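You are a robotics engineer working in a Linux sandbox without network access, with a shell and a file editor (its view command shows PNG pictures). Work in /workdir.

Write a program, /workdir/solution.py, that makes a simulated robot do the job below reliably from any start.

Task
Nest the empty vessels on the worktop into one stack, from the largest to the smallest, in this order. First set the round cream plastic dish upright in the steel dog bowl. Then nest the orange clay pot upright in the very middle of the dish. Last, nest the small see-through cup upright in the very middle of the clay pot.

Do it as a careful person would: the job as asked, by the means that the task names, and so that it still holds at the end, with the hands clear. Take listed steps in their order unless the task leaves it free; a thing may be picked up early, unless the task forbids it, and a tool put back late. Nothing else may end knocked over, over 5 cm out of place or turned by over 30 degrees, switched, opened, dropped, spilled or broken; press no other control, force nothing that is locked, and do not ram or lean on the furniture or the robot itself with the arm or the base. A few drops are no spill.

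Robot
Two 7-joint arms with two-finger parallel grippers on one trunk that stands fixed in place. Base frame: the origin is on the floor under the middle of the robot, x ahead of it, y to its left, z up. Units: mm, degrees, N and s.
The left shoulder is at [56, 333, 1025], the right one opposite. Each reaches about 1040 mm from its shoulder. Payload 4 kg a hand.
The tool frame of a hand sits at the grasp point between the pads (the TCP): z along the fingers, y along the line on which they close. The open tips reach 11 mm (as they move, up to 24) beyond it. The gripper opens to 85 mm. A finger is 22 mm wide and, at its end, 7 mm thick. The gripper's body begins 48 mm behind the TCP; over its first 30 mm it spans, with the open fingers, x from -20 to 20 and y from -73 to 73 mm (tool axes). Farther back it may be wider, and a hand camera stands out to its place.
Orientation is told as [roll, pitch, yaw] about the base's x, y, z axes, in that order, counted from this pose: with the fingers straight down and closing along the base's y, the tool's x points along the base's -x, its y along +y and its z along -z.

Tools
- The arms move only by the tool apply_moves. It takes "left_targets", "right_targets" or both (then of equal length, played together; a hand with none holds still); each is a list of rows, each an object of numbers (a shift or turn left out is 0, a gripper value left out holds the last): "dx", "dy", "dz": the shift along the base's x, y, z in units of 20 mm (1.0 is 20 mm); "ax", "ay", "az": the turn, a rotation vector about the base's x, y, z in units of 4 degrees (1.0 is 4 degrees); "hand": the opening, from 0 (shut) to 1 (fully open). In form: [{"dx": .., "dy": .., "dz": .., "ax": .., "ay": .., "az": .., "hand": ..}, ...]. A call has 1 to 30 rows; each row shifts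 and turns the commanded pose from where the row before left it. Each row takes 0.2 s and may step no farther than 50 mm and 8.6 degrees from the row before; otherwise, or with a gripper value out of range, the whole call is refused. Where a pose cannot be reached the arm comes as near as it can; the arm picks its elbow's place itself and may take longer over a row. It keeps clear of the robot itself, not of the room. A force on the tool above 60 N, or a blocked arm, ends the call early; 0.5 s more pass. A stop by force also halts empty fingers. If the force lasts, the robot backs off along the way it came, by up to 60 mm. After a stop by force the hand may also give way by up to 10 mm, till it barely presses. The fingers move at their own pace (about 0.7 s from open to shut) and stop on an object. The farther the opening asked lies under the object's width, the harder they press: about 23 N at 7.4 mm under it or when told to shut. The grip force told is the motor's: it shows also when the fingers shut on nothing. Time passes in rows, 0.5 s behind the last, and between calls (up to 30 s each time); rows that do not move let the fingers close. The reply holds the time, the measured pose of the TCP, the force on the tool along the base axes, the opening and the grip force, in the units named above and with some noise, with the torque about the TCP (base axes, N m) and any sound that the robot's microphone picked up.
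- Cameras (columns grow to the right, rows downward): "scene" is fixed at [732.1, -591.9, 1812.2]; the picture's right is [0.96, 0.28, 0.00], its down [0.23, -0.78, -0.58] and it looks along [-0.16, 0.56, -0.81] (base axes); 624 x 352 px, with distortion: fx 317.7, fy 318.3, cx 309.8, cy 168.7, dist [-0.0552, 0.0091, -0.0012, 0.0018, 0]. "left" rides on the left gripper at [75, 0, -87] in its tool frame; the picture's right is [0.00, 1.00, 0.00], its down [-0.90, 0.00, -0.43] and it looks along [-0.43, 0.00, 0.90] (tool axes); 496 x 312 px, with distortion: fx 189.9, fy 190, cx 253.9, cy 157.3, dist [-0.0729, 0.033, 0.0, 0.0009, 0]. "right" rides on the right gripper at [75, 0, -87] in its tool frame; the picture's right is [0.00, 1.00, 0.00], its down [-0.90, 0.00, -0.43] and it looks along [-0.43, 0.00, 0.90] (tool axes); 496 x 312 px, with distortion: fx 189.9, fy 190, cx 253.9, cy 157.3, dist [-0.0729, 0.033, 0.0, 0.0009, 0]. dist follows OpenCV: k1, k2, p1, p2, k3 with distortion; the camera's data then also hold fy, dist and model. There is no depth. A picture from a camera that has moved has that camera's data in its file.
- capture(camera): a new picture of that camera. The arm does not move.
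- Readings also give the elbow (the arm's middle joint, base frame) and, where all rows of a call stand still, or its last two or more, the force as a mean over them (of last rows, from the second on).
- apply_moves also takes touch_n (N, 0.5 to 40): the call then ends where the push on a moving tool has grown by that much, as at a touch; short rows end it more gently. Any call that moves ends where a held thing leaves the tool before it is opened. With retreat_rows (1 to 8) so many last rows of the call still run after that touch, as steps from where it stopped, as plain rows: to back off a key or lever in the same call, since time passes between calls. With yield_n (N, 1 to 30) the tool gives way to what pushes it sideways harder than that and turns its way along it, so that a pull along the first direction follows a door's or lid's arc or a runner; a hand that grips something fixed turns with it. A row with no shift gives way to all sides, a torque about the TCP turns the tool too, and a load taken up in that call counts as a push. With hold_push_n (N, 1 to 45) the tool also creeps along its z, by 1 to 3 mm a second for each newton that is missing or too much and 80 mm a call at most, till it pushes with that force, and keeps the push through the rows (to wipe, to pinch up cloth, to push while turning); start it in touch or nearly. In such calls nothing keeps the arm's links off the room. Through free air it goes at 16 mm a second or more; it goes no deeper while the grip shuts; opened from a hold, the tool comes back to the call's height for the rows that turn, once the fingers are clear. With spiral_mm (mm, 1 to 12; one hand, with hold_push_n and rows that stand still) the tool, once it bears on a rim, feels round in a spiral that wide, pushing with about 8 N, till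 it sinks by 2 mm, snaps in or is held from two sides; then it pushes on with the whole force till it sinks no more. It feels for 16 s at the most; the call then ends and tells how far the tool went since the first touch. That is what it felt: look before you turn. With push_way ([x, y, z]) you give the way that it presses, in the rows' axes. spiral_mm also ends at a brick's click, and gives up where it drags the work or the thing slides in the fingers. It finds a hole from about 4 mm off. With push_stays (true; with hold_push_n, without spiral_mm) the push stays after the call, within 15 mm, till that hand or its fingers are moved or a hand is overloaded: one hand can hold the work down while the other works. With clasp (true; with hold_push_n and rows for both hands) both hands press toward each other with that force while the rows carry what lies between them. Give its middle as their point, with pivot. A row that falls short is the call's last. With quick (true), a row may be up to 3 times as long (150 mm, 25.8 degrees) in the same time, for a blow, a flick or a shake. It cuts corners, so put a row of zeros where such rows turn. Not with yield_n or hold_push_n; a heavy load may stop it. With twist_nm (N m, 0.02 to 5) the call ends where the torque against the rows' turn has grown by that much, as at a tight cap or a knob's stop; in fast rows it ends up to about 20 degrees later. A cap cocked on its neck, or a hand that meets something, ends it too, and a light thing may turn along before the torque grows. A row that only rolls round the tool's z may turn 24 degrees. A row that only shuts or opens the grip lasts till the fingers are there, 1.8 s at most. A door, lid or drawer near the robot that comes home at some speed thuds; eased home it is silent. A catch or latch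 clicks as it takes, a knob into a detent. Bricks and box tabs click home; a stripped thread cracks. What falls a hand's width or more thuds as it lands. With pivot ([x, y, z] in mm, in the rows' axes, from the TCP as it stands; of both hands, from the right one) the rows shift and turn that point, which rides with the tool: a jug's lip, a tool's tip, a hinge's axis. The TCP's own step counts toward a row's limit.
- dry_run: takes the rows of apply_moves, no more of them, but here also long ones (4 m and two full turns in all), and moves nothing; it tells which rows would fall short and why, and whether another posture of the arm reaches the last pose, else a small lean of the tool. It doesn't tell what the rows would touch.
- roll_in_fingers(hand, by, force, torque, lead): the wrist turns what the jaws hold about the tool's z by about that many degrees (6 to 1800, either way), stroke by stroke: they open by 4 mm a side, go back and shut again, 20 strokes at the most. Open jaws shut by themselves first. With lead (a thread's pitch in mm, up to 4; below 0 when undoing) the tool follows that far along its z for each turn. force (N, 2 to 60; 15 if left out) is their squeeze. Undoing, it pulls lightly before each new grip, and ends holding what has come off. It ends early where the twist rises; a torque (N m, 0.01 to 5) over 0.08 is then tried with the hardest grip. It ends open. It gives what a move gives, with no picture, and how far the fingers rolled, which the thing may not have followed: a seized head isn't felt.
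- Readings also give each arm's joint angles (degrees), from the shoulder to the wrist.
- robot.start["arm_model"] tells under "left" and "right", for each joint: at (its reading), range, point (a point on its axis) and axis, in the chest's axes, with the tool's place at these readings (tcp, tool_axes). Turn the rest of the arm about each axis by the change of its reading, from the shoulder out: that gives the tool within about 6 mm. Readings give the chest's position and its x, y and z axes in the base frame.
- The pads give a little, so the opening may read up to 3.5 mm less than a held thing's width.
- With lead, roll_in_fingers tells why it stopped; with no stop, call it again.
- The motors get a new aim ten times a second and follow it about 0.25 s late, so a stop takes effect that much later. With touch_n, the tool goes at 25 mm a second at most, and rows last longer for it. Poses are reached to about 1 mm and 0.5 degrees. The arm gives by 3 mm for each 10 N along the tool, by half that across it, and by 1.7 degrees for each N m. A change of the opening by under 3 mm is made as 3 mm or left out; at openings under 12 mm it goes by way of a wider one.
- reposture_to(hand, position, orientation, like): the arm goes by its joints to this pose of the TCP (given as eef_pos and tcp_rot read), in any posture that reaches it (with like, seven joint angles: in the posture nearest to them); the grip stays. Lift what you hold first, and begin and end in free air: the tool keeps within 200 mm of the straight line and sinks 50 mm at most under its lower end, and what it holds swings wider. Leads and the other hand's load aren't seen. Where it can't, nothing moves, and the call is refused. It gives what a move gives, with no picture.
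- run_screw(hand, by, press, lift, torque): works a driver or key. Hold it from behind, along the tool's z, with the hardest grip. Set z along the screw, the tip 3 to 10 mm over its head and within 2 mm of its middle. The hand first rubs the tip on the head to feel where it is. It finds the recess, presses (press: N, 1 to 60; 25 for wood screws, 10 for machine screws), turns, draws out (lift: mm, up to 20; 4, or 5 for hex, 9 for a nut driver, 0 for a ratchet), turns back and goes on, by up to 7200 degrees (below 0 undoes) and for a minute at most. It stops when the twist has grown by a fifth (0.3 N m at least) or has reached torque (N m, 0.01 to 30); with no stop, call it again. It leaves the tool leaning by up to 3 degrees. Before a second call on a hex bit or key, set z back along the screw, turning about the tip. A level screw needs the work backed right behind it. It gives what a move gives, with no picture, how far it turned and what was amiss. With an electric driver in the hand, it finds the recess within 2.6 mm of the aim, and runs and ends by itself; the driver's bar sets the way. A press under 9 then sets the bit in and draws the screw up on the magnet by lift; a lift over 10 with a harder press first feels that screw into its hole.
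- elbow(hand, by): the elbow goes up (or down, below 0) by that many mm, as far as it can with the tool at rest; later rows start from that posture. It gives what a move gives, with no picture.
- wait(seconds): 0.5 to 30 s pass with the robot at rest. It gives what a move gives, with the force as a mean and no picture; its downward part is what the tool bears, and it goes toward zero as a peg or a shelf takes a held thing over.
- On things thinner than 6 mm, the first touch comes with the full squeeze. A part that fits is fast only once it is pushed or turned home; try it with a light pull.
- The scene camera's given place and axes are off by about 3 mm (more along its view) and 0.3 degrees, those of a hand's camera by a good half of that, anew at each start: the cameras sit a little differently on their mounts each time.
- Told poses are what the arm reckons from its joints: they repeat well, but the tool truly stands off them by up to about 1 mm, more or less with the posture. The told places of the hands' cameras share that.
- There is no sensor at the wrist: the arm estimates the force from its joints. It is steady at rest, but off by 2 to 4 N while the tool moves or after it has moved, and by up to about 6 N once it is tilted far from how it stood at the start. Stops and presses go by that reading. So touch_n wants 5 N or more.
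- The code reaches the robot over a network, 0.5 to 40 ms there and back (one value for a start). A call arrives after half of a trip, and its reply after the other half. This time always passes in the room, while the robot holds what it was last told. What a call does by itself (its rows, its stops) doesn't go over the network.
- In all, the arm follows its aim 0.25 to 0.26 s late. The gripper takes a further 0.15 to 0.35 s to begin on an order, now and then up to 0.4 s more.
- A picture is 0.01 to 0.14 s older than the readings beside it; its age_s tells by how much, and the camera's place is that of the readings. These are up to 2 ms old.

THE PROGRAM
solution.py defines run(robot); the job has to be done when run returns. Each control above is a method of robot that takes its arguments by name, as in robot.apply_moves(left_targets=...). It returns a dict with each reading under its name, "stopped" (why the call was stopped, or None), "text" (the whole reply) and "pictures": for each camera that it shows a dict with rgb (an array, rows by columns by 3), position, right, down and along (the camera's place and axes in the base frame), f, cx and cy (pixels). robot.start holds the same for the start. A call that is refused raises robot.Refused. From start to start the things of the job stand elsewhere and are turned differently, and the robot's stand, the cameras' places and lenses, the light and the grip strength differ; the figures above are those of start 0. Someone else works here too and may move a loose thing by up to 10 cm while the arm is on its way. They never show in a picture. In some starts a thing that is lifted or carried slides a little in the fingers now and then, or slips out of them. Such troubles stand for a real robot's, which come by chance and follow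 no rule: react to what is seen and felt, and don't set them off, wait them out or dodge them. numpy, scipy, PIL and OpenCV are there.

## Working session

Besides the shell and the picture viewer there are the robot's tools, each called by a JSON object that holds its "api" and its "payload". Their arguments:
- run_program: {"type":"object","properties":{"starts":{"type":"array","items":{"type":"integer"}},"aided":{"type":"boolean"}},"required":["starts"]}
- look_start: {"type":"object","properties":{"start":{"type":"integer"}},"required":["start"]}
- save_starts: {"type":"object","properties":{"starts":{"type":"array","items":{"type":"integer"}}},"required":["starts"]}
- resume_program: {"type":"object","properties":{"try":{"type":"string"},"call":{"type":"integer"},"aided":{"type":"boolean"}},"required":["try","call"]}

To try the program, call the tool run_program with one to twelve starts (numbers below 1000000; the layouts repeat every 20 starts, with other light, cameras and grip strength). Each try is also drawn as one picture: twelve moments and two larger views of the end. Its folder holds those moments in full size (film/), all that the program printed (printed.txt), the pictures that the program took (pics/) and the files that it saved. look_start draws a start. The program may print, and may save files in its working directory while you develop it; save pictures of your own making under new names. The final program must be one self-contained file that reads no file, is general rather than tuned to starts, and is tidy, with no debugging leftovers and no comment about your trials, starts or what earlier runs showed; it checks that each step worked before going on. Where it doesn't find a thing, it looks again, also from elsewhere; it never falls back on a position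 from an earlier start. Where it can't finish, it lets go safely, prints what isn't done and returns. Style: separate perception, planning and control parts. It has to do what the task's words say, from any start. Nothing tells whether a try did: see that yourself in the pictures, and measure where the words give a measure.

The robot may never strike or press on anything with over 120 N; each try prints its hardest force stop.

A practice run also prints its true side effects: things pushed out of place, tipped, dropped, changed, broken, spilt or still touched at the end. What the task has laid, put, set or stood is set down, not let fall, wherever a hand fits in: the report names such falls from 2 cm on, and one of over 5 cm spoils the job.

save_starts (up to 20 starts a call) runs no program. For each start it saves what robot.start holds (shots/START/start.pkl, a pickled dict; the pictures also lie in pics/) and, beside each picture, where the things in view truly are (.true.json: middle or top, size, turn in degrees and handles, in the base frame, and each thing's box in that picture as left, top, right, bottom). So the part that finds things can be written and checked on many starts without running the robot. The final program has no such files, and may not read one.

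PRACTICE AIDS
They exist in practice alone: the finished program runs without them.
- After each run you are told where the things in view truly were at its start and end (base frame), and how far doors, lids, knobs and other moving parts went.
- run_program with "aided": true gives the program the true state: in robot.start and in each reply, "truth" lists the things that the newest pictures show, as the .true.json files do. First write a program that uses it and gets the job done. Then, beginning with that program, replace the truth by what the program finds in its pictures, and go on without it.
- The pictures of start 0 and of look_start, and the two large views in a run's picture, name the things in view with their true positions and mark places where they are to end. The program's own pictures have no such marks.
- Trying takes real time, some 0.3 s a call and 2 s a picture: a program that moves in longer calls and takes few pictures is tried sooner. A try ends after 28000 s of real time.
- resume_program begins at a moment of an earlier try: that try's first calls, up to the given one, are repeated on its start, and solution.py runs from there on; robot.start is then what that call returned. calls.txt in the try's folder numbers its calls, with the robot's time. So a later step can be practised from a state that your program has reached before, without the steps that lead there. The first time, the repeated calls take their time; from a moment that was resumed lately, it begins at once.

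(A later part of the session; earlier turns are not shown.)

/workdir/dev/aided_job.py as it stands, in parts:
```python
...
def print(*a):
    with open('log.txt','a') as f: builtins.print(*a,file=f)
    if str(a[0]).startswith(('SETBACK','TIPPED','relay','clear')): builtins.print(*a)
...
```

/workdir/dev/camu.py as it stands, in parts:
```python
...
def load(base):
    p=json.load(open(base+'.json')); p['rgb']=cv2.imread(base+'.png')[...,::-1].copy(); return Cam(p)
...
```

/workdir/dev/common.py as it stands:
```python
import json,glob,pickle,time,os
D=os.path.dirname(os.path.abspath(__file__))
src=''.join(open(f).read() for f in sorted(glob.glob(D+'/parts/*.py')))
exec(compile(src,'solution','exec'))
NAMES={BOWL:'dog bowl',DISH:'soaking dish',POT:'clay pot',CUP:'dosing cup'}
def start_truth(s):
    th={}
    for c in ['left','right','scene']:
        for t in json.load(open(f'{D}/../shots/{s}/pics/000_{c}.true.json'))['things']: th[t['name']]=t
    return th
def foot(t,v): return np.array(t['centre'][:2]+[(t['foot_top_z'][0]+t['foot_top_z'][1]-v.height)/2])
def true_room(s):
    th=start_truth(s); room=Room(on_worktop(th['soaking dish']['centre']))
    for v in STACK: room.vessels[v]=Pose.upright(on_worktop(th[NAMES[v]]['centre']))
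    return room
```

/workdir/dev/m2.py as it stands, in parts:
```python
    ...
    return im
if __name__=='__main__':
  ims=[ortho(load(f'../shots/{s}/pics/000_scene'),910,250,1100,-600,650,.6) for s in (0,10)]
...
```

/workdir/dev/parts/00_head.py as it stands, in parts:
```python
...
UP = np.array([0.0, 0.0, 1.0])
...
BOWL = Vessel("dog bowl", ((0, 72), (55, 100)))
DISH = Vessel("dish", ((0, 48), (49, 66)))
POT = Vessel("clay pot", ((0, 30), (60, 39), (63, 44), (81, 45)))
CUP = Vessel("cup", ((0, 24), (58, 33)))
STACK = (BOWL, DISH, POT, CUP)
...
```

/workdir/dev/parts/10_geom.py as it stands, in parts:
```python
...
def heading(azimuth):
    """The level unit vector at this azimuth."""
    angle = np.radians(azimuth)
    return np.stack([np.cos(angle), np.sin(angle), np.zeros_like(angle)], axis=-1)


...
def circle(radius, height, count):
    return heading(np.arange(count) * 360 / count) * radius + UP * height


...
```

View /workdir/runs/011_start35/film.png

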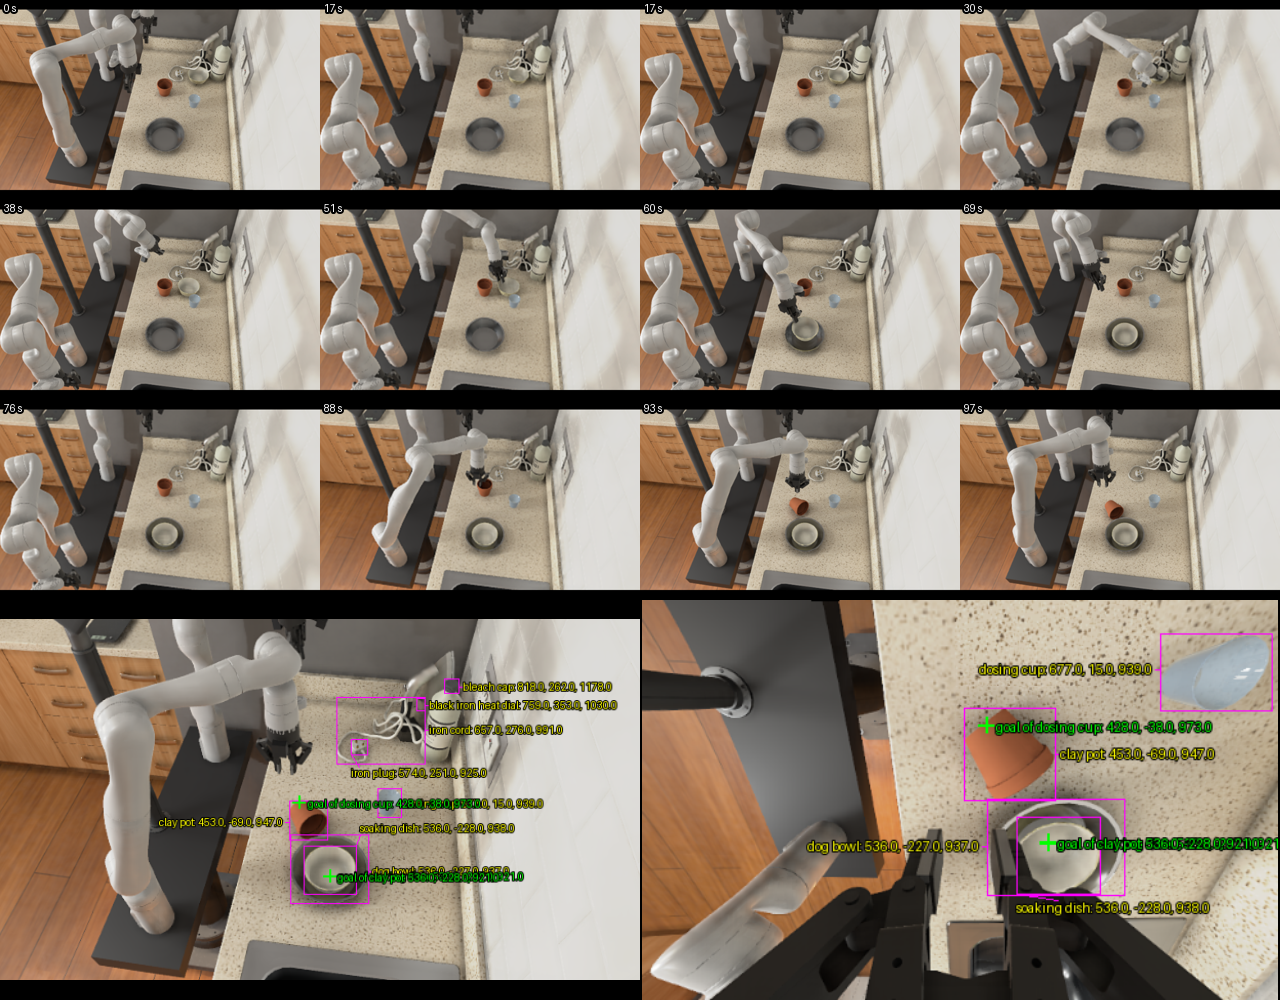

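```bash
cd /workdir
cat > dev/slides.py <<'EOF'
from common import *
import sys
for d in sorted(sum([glob.glob(a) for a in sys.argv[1:]],[])):
    out={}
    for f in sorted(glob.glob(d+'/snap_*')):
        tag=f.split('_')[-2:]; 
        if tag[0] in('lift','mid','hover','over','low') and 'scene' not in f:
            s=pickle.load(open(f,'rb')); v={'ish':DISH,'pot':POT,'cup':CUP}[tag[1][:3]]; t=s['truth'][NAMES[v]]
            out.setdefault(v.name[-3:],[]).append('%.0f/%d'%(s['readings'][s['cam']+'_eef_pos'][2]-t['centre'][2],t['tilt']))
    print(d[-8:],' | '.join(k+' '+' '.join(v) for k,v in out.items()))
EOF
cd dev && python3 slides.py '../runs/010*' '../runs/011*'; grep -h -i "held thing" ../runs/011_start35/calls.txt | head; tail -12 ../runs/011_start35/calls.txt | cut -c1-300
```

```text
0_start1 ish 32/2 32/2 32/2 33/2 32/2 | pot 49/0 49/0 49/1 49/1 49/1 | cup 35/2 35/2 35/2 35/2 35/2
0_start2 ish 32/2 31/2 32/1 32/2 33/2 | pot 49/1 50/1 49/1 50/1 49/1 | cup 35/1 35/1 35/1 35/1 36/1
0_start3 ish 31/2 30/2 31/2 31/2 31/2 | pot 50/0 49/1 49/0 49/0 49/0 | cup 37/1 37/1 37/1 37/1 36/1
0_start4 ish 33/1 32/2 33/3 33/3 33/3 | pot 48/0 48/1 48/1 48/1 48/1 | cup 35/1 36/1 35/1 36/1 35/1
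0_start5 ish 30/3 31/2 31/2 31/2 31/2 | pot 50/1 50/1 50/2 51/2 51/2 | cup 35/1 35/1 34/1 34/1 34/1
0_start6 ish 31/1 31/1 31/1 31/1 31/1 | pot 49/2 50/2 50/2 50/2 49/2 | cup 36/1 36/1 37/1 37/1 36/1
0_start7 pot 51/3 51/3 51/3 51/3 51/4 50/4 51/4 50/3 50/4 | ish 33/1 33/1 32/1 33/1 33/1 | cup 35/1 36/1 35/1 36/1 36/1
0_start8 ish 33/1 33/0 34/1 33/1 33/1 | pot 49/0 49/0 50/1 50/1 49/1 | cup 34/0 35/1 34/0 34/0 35/1 36/1 35/1 35/1 36/1
_start29 ish 32/3 33/3 34/3 34/3 33/3 | pot 48/0 48/0 48/0 48/1 48/0 | cup 36/0 36/0 36/0 36/0 36/0
_start30 ish 32/2 32/2 33/2 33/2 33/2 | pot 50/1 50/1 50/1 50/1 50/1 | cup 36/2 36/2 36/2 36/2 36/2
_start31 ish 32/0 32/1 32/1 32/1 32/1 | pot 48/1 48/1 48/1 48/1 49/1 | cup 36/1 37/1 36/1 35/1 36/1
_start32 ish 30/2 30/1 30/2 30/2 30/2 | pot 49/1 50/1 49/1 49/1 50/1 | cup 36/0 36/0 36/0 36/0 36/0
_start33 ish 32/1 31/2 32/1 31/1 32/1 | pot 49/0 49/0 49/1 50/1 49/1 | cup 35/0 36/0 35/0 36/0 35/0
_start34 ish 31/1 31/1 32/2 31/2 30/2 | pot 49/0 49/0 49/0 49/0 50/0 | cup 35/1 35/1 34/1 34/1 35/1
_start35 ish 31/2 32/2 37/2 38/2 37/2 | pot 48/1
_start36 ish 32/1 31/1 32/1 32/1 32/1 | pot 49/0 50/0 50/0 50/0 50/0 | cup 35/1 35/1 36/1 35/1 35/1
_start37 ish 31/2 32/2 31/2 32/2 31/2 | cup 37/1 36/1 37/1 37/1 37/1
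_start38 ish 32/1 33/1 32/1 32/1 32/1 | pot 50/0 50/0 49/0 49/0 49/0 | cup 36/1 36/1 37/1 37/1 36/1
_start39 ish 32/1 32/1 32/1 32/1 32/1 | pot 49/0 49/0 49/1 49/1 50/1 | cup 35/2 35/2 36/2 35/2 36/2
68 89.4 s capture
69 90.5 s apply_moves
70 90.5 s capture
71 92.9 s apply_moves
72 92.9 s capture
73 92.9 s capture
74 94.5 s apply_moves
75 95.8 s apply_moves
76 95.8 s capture
77 96.9 s apply_moves
78 96.9 s capture
79 96.9 s capture
```

```bash
cd /workdir/dev && cat > snaps.py <<'EOF'
import pickle,glob,sys,numpy as np,cv2
from PIL import Image
def show(files,out,cols=3,scale=1.0):
    ims=[]
    for f in files:
        s=pickle.load(open(f,'rb')); im=s['pic']['rgb'].copy()
        im=cv2.resize(im,None,fx=scale,fy=scale,interpolation=cv2.INTER_CUBIC)
        cv2.putText(im,f.split('start')[-1].replace('/snap','').replace('.pkl',''),(3,12),0,0.4,(255,0,255),1)
        ims.append(im)
    h=max(i.shape[0] for i in ims); w=max(i.shape[1] for i in ims); rows=-(-len(ims)//cols)
    M=np.zeros((rows*h,cols*w,3),np.uint8)
    for k,i in enumerate(ims): M[k//cols*h:k//cols*h+i.shape[0],k%cols*w:k%cols*w+i.shape[1]]=i
    Image.fromarray(M).save(out)
if __name__=='__main__':
    show(sum([sorted(glob.glob(a)) for a in sys.argv[4:]],[]),sys.argv[1],int(sys.argv[2]),float(sys.argv[3]))
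EOF
R=../runs/011_start33; python3 snaps.py /tmp/a.png 4 0.9 $R/snap_*_{left,right}_{gate_ish,near_ish,hooked,dragged,in_ish,lift_ish,hover_ish,low_ish,open_ish}.pkl; python3 -c "
import pickle,glob
s=pickle.load(open(glob.glob('$R/snap_*hover_ish.pkl')[0],'rb')); print({k:(v if k!='rgb' else v.shape) for k,v in s['pic'].items()}); print(s['truth']['clay pot'])"
```

```text
{'position': array([ 445.3, -309.8, 1128.9]), 'right': array([-0.8393,  0.4265, -0.3374]), 'down': array([0.3686, 0.9023, 0.2237]), 'along': array([ 0.3998,  0.0633, -0.9144]), 'f': 189.9, 'cx': 253.9, 'cy': 157.3, 'fy': 190.0, 'dist': array([-0.0729,  0.033 ,  0.    ,  0.0009,  0.    ]), 'model': 'radial', 'age_s': 0.017, 'rgb': (312, 496, 3)}
{'name': 'clay pot', 'centre': [464.0, 168.0, 950.0], 'size': [90.0, 90.0, 81.0], 'yaw': 26.0, 'tilt': 0, 'foot_top_z': [910.0, 991.0]}
```

View /tmp/a.png

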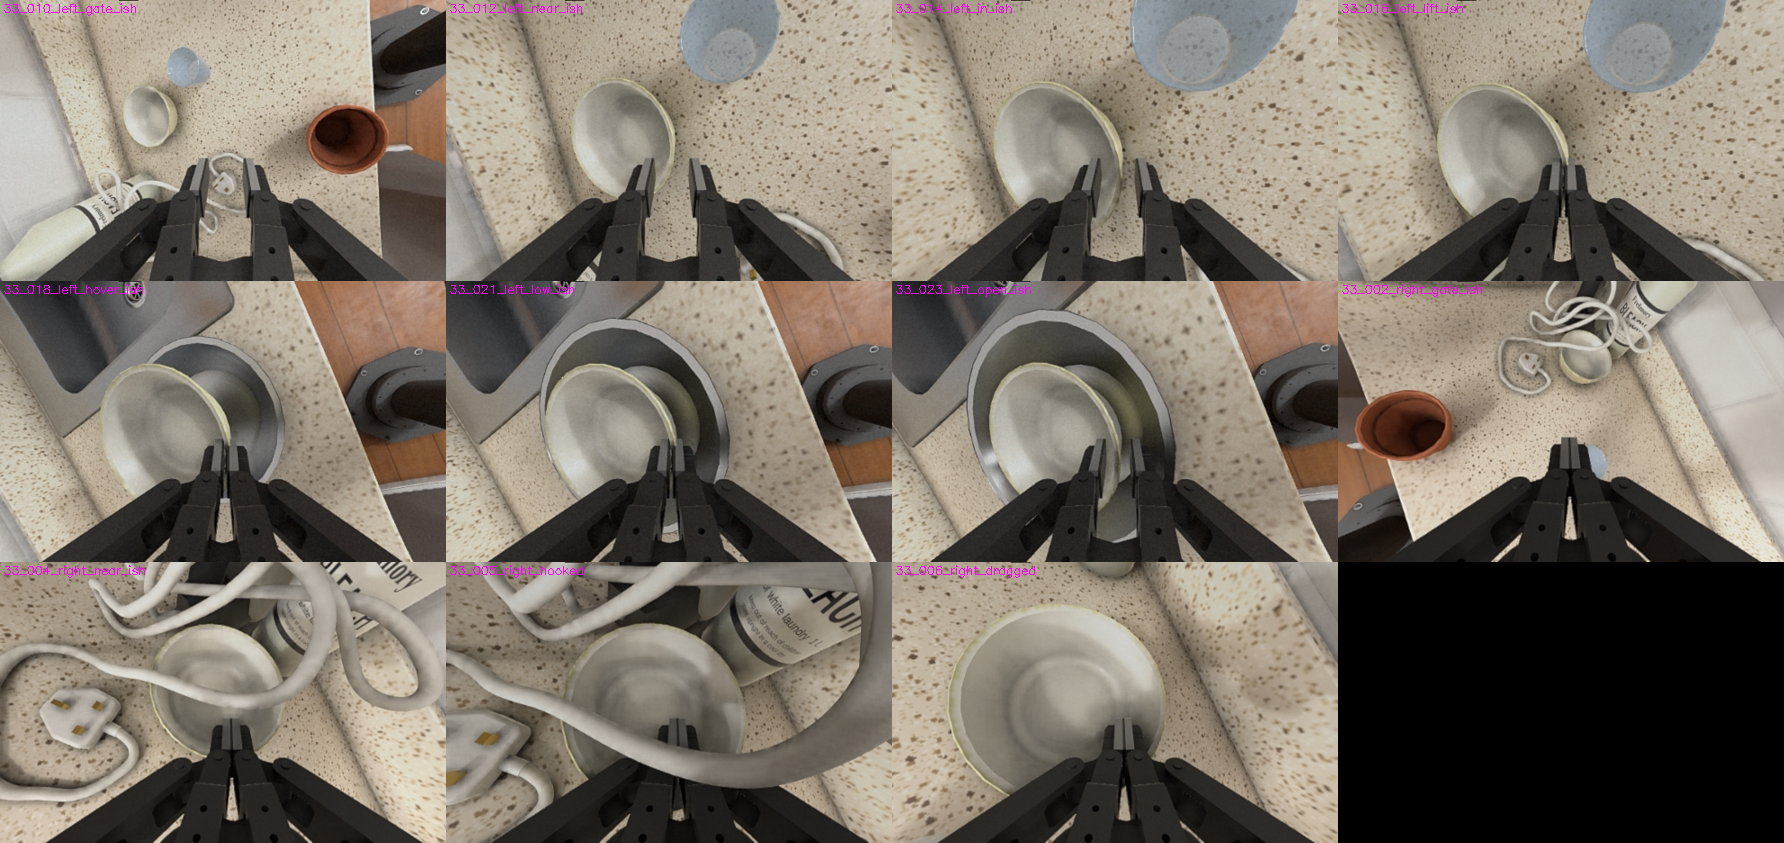

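```bash
cd /workdir/dev && R=../runs/011_start31; python3 snaps.py /tmp/a.png 4 0.9 $(ls $R/snap_*_{left,right}_{gate_pot,near_pot,in_pot,lift_pot,hover_pot,low_pot,open_pot,gate_cup,near_cup,in_cup,lift_cup,hover_cup,low_cup,open_cup}.pkl 2>/dev/null | sort) $(ls $R/snap_*_left.pkl | tail -2)
```

```text
(no output)
```

View /tmp/a.png

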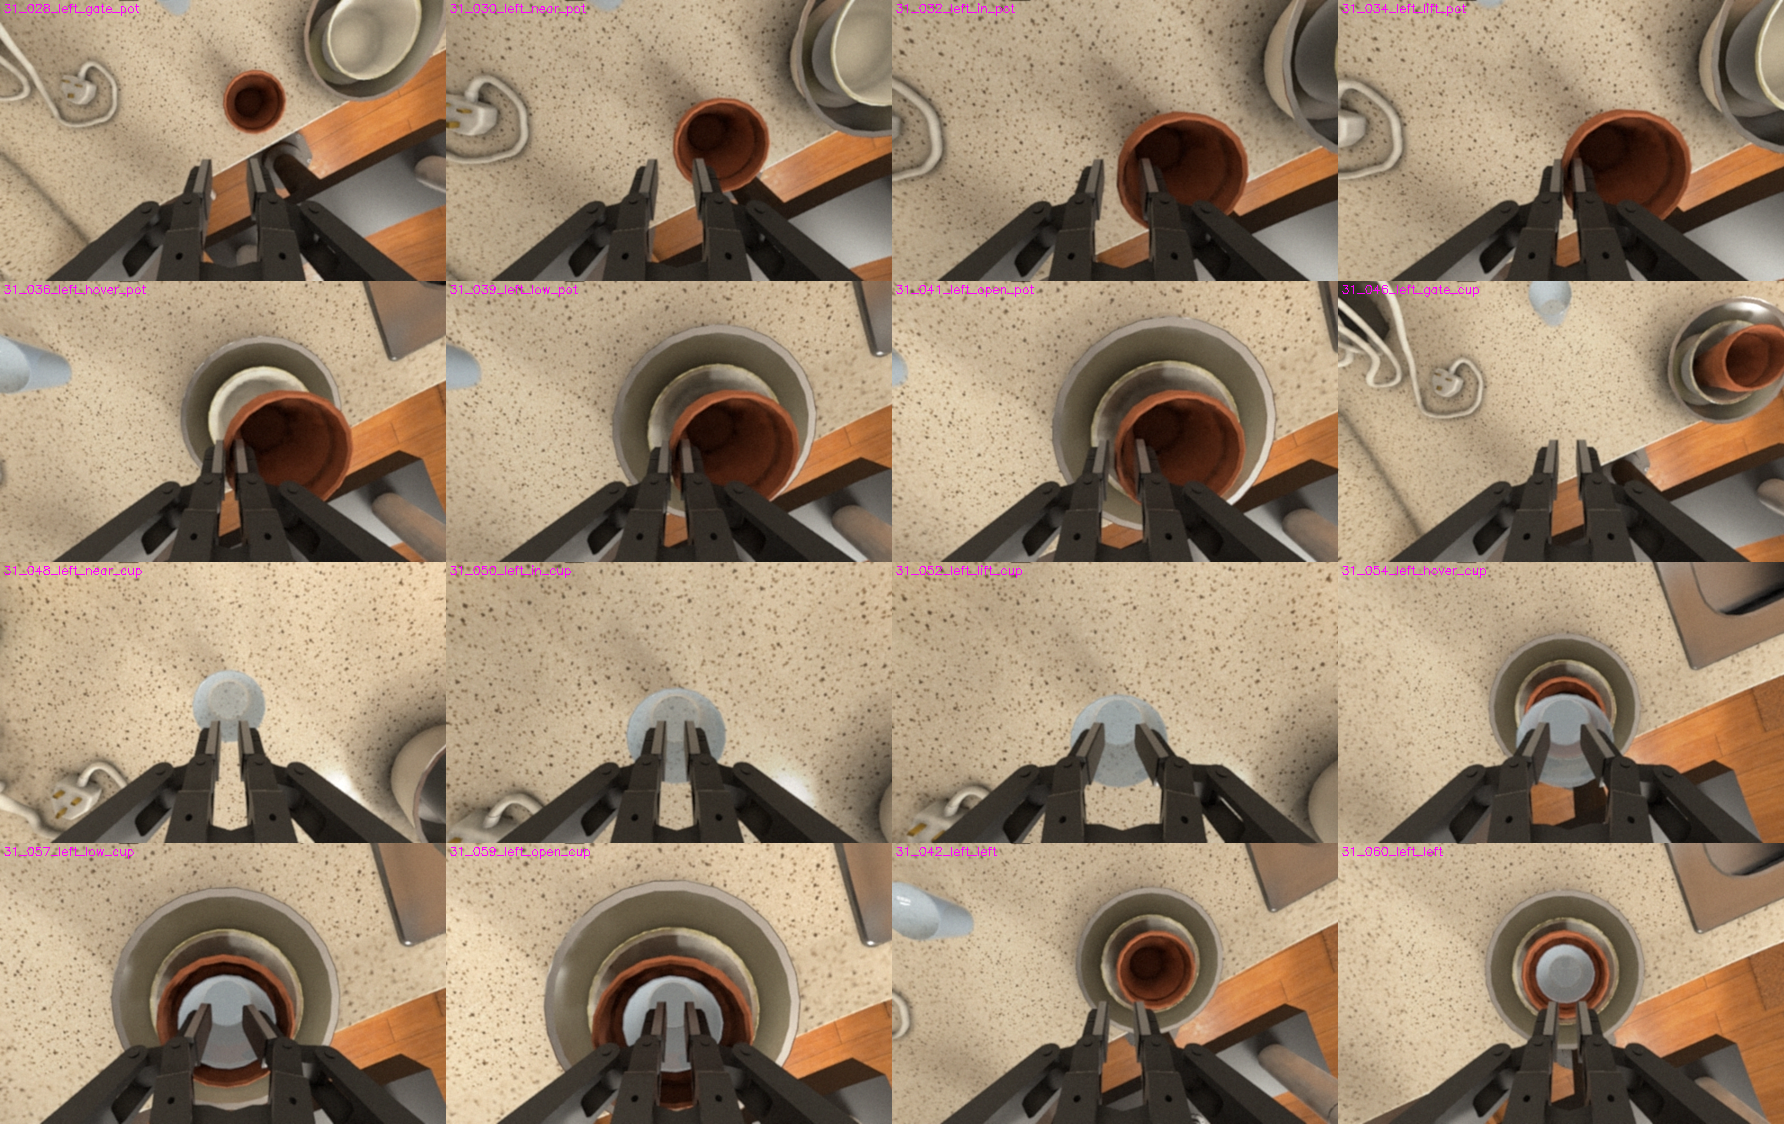

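```bash
cd /workdir/dev && cat > data.py <<'EOF'
from common import *
def snaps(pattern, runs=('009','010','011')):
    for r in runs:
        for f in sorted(glob.glob(f'{D}/../runs/{r}_*/snap_{pattern}.pkl')):
            s=pickle.load(open(f,'rb')); s['name']=f.split('start')[-1].replace('/snap','').replace('.pkl',''); s['file']=f
            s['feet']={v:foot(s['truth'][NAMES[v]],v) for v in STACK if NAMES[v] in s['truth']}
            yield s
def proj(p,P):
    q=(P-p['position'])@np.array([p['right'],p['down'],p['along']]).T
    x,y=q[...,0]/q[...,2],q[...,1]/q[...,2]; k1,k2,p1,p2,k3=p['dist']; r=x*x+y*y; k=1+r*(k1+r*(k2+r*k3))
    return np.stack([p['f']*(x*k+2*p1*x*y+p2*(r+2*x*x))+p['cx'],p['fy']*(y*k+p1*(r+2*y*y)+2*p2*x*y)+p['cy']],-1)
EOF
cat > polar.py <<'EOF'
from data import *
from PIL import Image
rows=[]
for v,pat in ((BOWL,'*_left'),(DISH,'*far_ish'),(DISH,'*near_ish'),(POT,'*near_pot'),(CUP,'*near_cup')):
    row=[];n=0
    for s in snaps(pat,('011',)):
        p=s['pic']; c=s['feet'][v]+UP*v.height
        uv=proj(p,c)
        if not(150<uv[0]<350 and 70<uv[1]<170): continue
        if v is DISH and s['name'].split('_')[1]<'008': continue
        R=v.radius+np.arange(-16,10,0.2); A=np.arange(0,360,0.8)
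        P=c+R[:,None,None]*heading(A)[None]
        m=proj(p,P).astype(np.float32); im=cv2.remap(p['rgb'],m[...,0],m[...,1],cv2.INTER_CUBIC)
        for k in (0,-5,-10): im[int((k+16)/0.2),::6]=(255,0,255)
        row.append(im); n+=1
        if n==4: break
    row+= [0*row[0]]*(4-n); rows.append(np.hstack(row))
Image.fromarray(np.vstack(rows)).save('/tmp/a.png')
EOF
python3 polar.py
```

```text
(no output)
```

View /tmp/a.png

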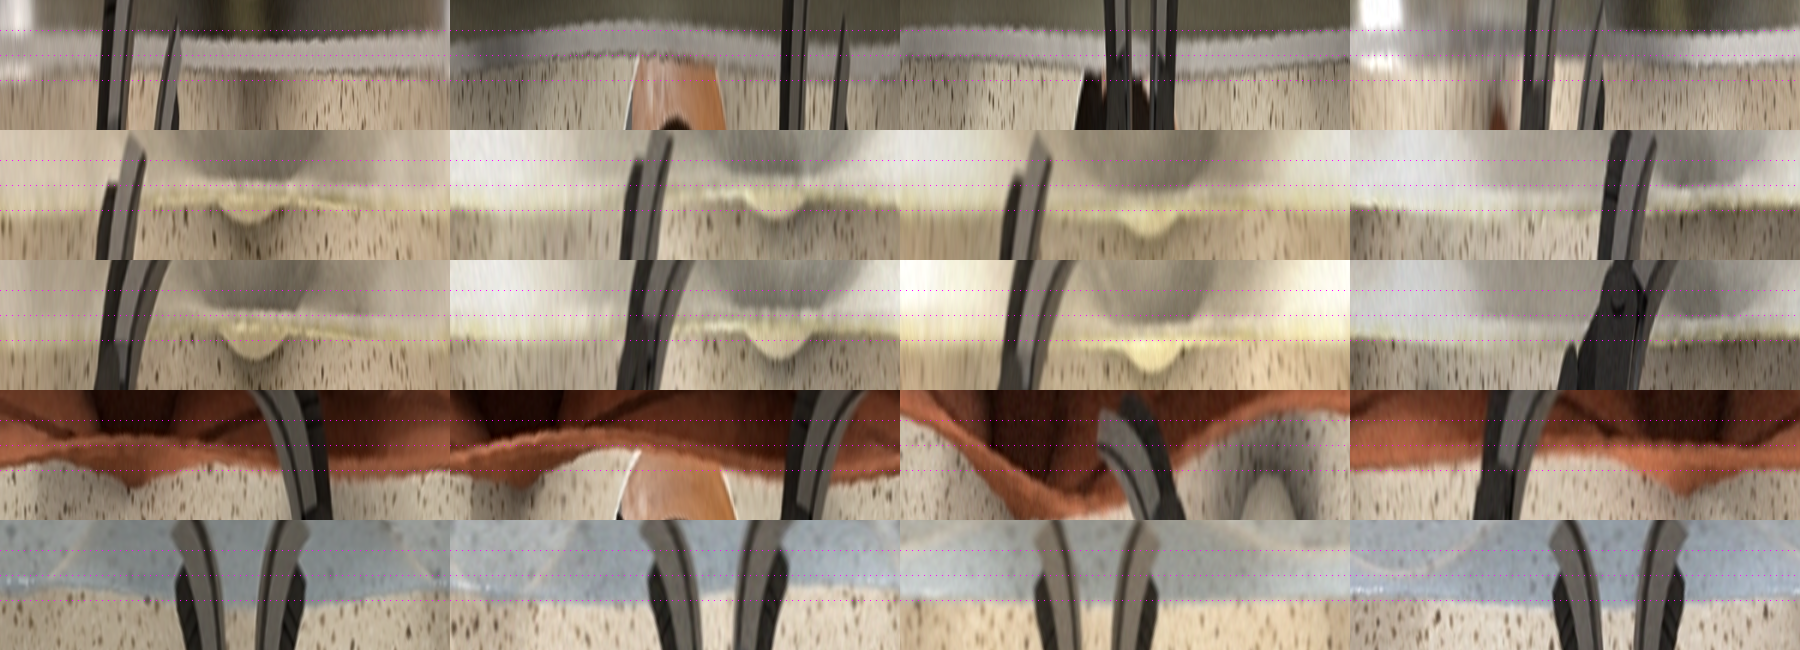

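```bash
cd /workdir/dev && cat > colours.py <<'EOF'
from data import *
def feat(rgb):
    l=np.log(rgb.astype(np.float32)+10)
    return np.stack([l.mean(-1),l[...,0]-l[...,1],l[...,2]-l[...,1]],-1)
def samp(F,uv):
    uv=uv.reshape(-1,2); ok=(uv[:,0]>1)&(uv[:,0]<F.shape[1]-2)&(uv[:,1]>1)&(uv[:,1]<(F.shape[0]-2 if F.shape[1]>600 else 165))
    uv=uv[ok].round().astype(int); return F[uv[:,1],uv[:,0]]
S={}
for s in list(snaps('*scene_parked'))+list(snaps('*gate_*'))+list(snaps('*far_*'))+list(snaps('*_left')):
    p=s['pic']; F=feat(cv2.GaussianBlur(p['rgb'],(0,0),0.7))
    g=np.array(list(product(range(450,800,10),range(-300,250,10),[910.])))
    q=(g-p['position'])@p['along']; g=g[(q>0.55*np.linalg.norm(g-p['position'],axis=1))]
    w=samp(F,proj(p,g))
    if len(w)<100: continue
    ref=np.median(w,0); k='scene' if s['cam']=='scene' else 'hand'
    S.setdefault((k,'ref'),[]).append(ref[None]); S.setdefault((k,'top'),[]).append(w[::10]-ref)
    for v,f in s['feet'].items():
        c=f+UP*v.height
        if (c-p['position'])@p['along']<0.7*np.linalg.norm(c-p['position']): continue
        nested=v is not BOWL and f[2]>912
        if v is DISH and s['name'].split('_')[1]<'008' and k=='hand': continue
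        for nm,r in (('rim',v.radius-(6 if v is BOWL else 4)),('in',v.radius*0.7)):
            S.setdefault((k,v.name+' '+nm+(' nested' if nested else '')),[]).append(samp(F,proj(p,c+circle(r,0,40)))-ref)
for k in sorted(S):
    a=np.vstack(S[k]); a=np.column_stack([a,a[:,2]-a[:,1]]); print(f'{k[0]:6}{k[1]:22}{len(a):6}',' | '.join(' '.join('%5.2f'%x for x in np.percentile(a[:,c],[3,20,50,80,97])) for c in range(4)))
EOF
python3 colours.py
```

```text
hand  clay pot in             2434 -2.11 -1.76 -1.29 -0.95 -0.63 |  0.42  0.46  0.52  0.57  0.64 | -0.33 -0.27 -0.23 -0.20 -0.15 | -0.94 -0.83 -0.76 -0.67 -0.60
hand  clay pot in nested      1268 -2.01 -1.50 -1.18 -0.77 -0.06 | -0.11  0.29  0.49  0.54  0.59 | -0.31 -0.26 -0.22 -0.02  0.16 | -0.89 -0.79 -0.71 -0.30  0.27
hand  clay pot rim            2289 -1.53 -0.99 -0.63 -0.44 -0.27 |  0.20  0.38  0.42  0.49  0.60 | -0.35 -0.26 -0.21 -0.18 -0.08 | -0.94 -0.75 -0.63 -0.57 -0.28
hand  clay pot rim nested     1179 -1.49 -1.02 -0.67 -0.49 -0.30 |  0.32  0.39  0.43  0.50  0.57 | -0.33 -0.26 -0.21 -0.19 -0.14 | -0.90 -0.76 -0.65 -0.58 -0.47
hand  cup in                  3443 -0.23 -0.15 -0.06  0.03  0.13 | -0.14 -0.13 -0.11 -0.08 -0.06 |  0.09  0.11  0.13  0.16  0.18 |  0.15  0.20  0.25  0.28  0.32
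hand  cup in nested            641 -0.45 -0.35 -0.26 -0.12  0.02 | -0.13 -0.12 -0.11 -0.10 -0.07 |  0.13  0.14  0.15  0.16  0.18 |  0.22  0.24  0.26  0.27  0.31
hand  cup rim                 3254 -0.21 -0.13 -0.05  0.02  0.12 | -0.14 -0.12 -0.10 -0.08 -0.05 |  0.07  0.11  0.13  0.15  0.17 |  0.12  0.20  0.23  0.27  0.31
hand  cup rim nested           552 -0.42 -0.32 -0.20 -0.05  0.06 | -0.14 -0.12 -0.10 -0.08 -0.04 |  0.13  0.15  0.16  0.17  0.19 |  0.19  0.23  0.26  0.29  0.32
hand  dish in                 1562 -0.40 -0.22 -0.05  0.16  0.28 | -0.07 -0.05 -0.03 -0.02  0.00 |  0.00  0.02  0.03  0.06  0.11 |  0.01  0.04  0.06  0.11  0.18
hand  dish in nested          2184 -1.55 -1.16 -0.66 -0.08  0.16 | -0.04 -0.01  0.28  0.47  0.56 | -0.30 -0.23 -0.12  0.02  0.04 | -0.85 -0.71 -0.40  0.03  0.08
hand  dish rim                1489 -0.29 -0.06  0.05  0.15  0.26 | -0.07 -0.04 -0.03 -0.02 -0.00 | -0.06 -0.02  0.01  0.03  0.08 | -0.05 -0.00  0.04  0.08  0.14
hand  dish rim nested         1991 -0.98 -0.53 -0.25  0.05  0.22 | -0.05 -0.02 -0.00  0.04  0.43 | -0.21 -0.05 -0.01  0.02  0.05 | -0.64 -0.09 -0.02  0.03  0.09
hand  dog bowl in             1915 -1.19 -0.94 -0.78 -0.59 -0.27 | -0.04 -0.02 -0.00  0.02  0.05 | -0.15 -0.09 -0.07 -0.02  0.06 | -0.18 -0.10 -0.07 -0.01  0.09
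hand  dog bowl rim            1818 -0.81 -0.42 -0.13  0.02  0.18 | -0.05 -0.03 -0.02 -0.01  0.03 | -0.06  0.03  0.07  0.08  0.10 | -0.08  0.04  0.09  0.11  0.14
hand  ref                      252  5.03  5.15  5.23  5.30  5.38 |  0.00  0.06  0.07  0.09  0.12 | -0.17 -0.14 -0.11 -0.09 -0.08 | -0.28 -0.23 -0.19 -0.15 -0.09
hand  top                    18109 -1.17 -0.17 -0.00  0.07  0.15 | -0.08 -0.01  0.00  0.02  0.48 | -0.22 -0.02  0.00  0.01  0.11 | -0.71 -0.04 -0.00  0.03  0.18
scene clay pot in              800 -1.65 -1.31 -1.09 -0.81 -0.51 |  0.40  0.45  0.51  0.57  0.64 | -0.39 -0.31 -0.26 -0.22 -0.18 | -1.01 -0.87 -0.77 -0.67 -0.59
scene clay pot rim             800 -1.26 -0.96 -0.67 -0.40 -0.08 |  0.10  0.28  0.41  0.48  0.59 | -0.37 -0.27 -0.20 -0.12 -0.02 | -0.95 -0.76 -0.61 -0.40 -0.13
scene cup in                   800 -0.18 -0.12 -0.05  0.04  0.10 | -0.15 -0.14 -0.13 -0.11 -0.10 |  0.12  0.14  0.15  0.17  0.18 |  0.22  0.25  0.28  0.30  0.33
scene cup rim                  800 -0.19 -0.12 -0.04  0.04  0.10 | -0.15 -0.13 -0.11 -0.08 -0.03 |  0.04  0.10  0.13  0.16  0.19 |  0.08  0.18  0.24  0.29  0.33
scene dish in                  800 -0.41 -0.23 -0.06  0.12  0.25 | -0.07 -0.05 -0.04 -0.03 -0.02 | -0.02  0.01  0.03  0.05  0.08 |  0.01  0.04  0.06  0.10  0.14
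scene dish rim                 800 -0.72 -0.25 -0.12  0.07  0.23 | -0.06 -0.05 -0.03 -0.02  0.01 | -0.13 -0.05 -0.00  0.04  0.07 | -0.13 -0.04  0.03  0.08  0.13
scene dog bowl in              800 -1.10 -0.82 -0.53 -0.29 -0.02 | -0.09 -0.06 -0.05 -0.03 -0.01 |  0.07  0.09  0.10  0.11  0.13 |  0.09  0.12  0.14  0.18  0.21
scene dog bowl rim             800 -0.87 -0.55 -0.38 -0.16  0.05 | -0.07 -0.05 -0.03 -0.02  0.03 |  0.01  0.06  0.08  0.10  0.12 | -0.01  0.08  0.12  0.14  0.19
scene ref                       20  5.06  5.07  5.11  5.24  5.33 |  0.03  0.05  0.08  0.10  0.13 | -0.18 -0.14 -0.12 -0.11 -0.07 | -0.31 -0.23 -0.20 -0.17 -0.10
scene top                     3847 -0.82 -0.20  0.00  0.07  0.12 | -0.08 -0.01 -0.00  0.01  0.28 | -0.15 -0.01  0.00  0.02  0.12 | -0.44 -0.02 -0.00  0.03  0.20
```

```bash
cd /workdir/dev && python3 - <<'EOF'
from data import *
S={}
for s in list(snaps('00[0-3]*'))+list(snaps('*near_cup')):
    p=s['pic']; S.setdefault(s['cam'],[]).append((p['model'],p['rgb'].shape,p['f'],p['cx'],p['cy'],*p['dist'],*(p['position'] if s['cam']=='scene' else ())))
for k,v in S.items():
    print(k,set((a[0],a[1]) for a in v)); a=np.array([x[2:] for x in v],float); print(' ',a.min(0).round(3).tolist(),'\n ',a.max(0).round(3).tolist())
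st=pickle.load(open('../shots/0/start.pkl','rb')); print([j['range'] for j in st['arm_model']['left']['joints']] if 'joints' in st['arm_model']['left'] else st['arm_model']['left'])
EOF
python3 snaps.py /tmp/a.png 4 0.75 '../runs/01*/snap_000*'
```

```text
scene {('radial', (352, 624, 3))}
  [315.9, 309.8, 168.7, -0.055, 0.009, -0.001, 0.002, 0.0, 270.5, -896.5, 1555.5] 
  [466.3, 309.8, 168.7, -0.055, 0.009, -0.001, 0.002, 0.0, 834.0, -464.4, 2036.9]
left {('radial', (312, 496, 3))}
  [189.9, 253.9, 157.3, -0.073, 0.033, 0.0, 0.001, 0.0] 
  [189.9, 253.9, 157.3, -0.073, 0.033, 0.0, 0.001, 0.0]
right {('radial', (312, 496, 3))}
  [189.9, 253.9, 157.3, -0.073, 0.033, 0.0, 0.001, 0.0] 
  [189.9, 253.9, 157.3, -0.073, 0.033, 0.0, 0.001, 0.0]
{'at': [-50.8, 19.04, -90.19, 77.53, 19.56, 101.89, 144.87], 'range': [[-175.0, 175.0], [-126.0, 126.0], [-175.0, 175.0], [2.0, 145.0], [-175.0, 175.0], [-117.0, 117.0], [-175.0, 175.0]], 'point': [[60.0, 330.0, -128.4], [55.8, 333.4, 0.0], [94.3, 390.6, 198.9], [133.8, 439.1, 399.8], [296.6, 316.7, 444.7], [381.1, 256.8, 466.4], [381.1, 256.9, 298.9]], 'axis': [[0.0, 0.0, -1.0], [-0.775, 0.632, 0.0], [0.2061, 0.2528, 0.9453], [0.6, 0.7305, -0.3262], [0.7993, -0.5648, 0.2051], [0.5769, 0.8169, 0.0015], [0.0001, 0.0018, -1.0]], 'slides': [False, False, False, False, False, False, False], 'tcp': [381.1, 257.2, 156.9], 'tool_axes': [[-1.0, 0.0018, -0.0001], [0.0018, 1.0, 0.0018], [0.0001, 0.0018, -1.0]]}
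```

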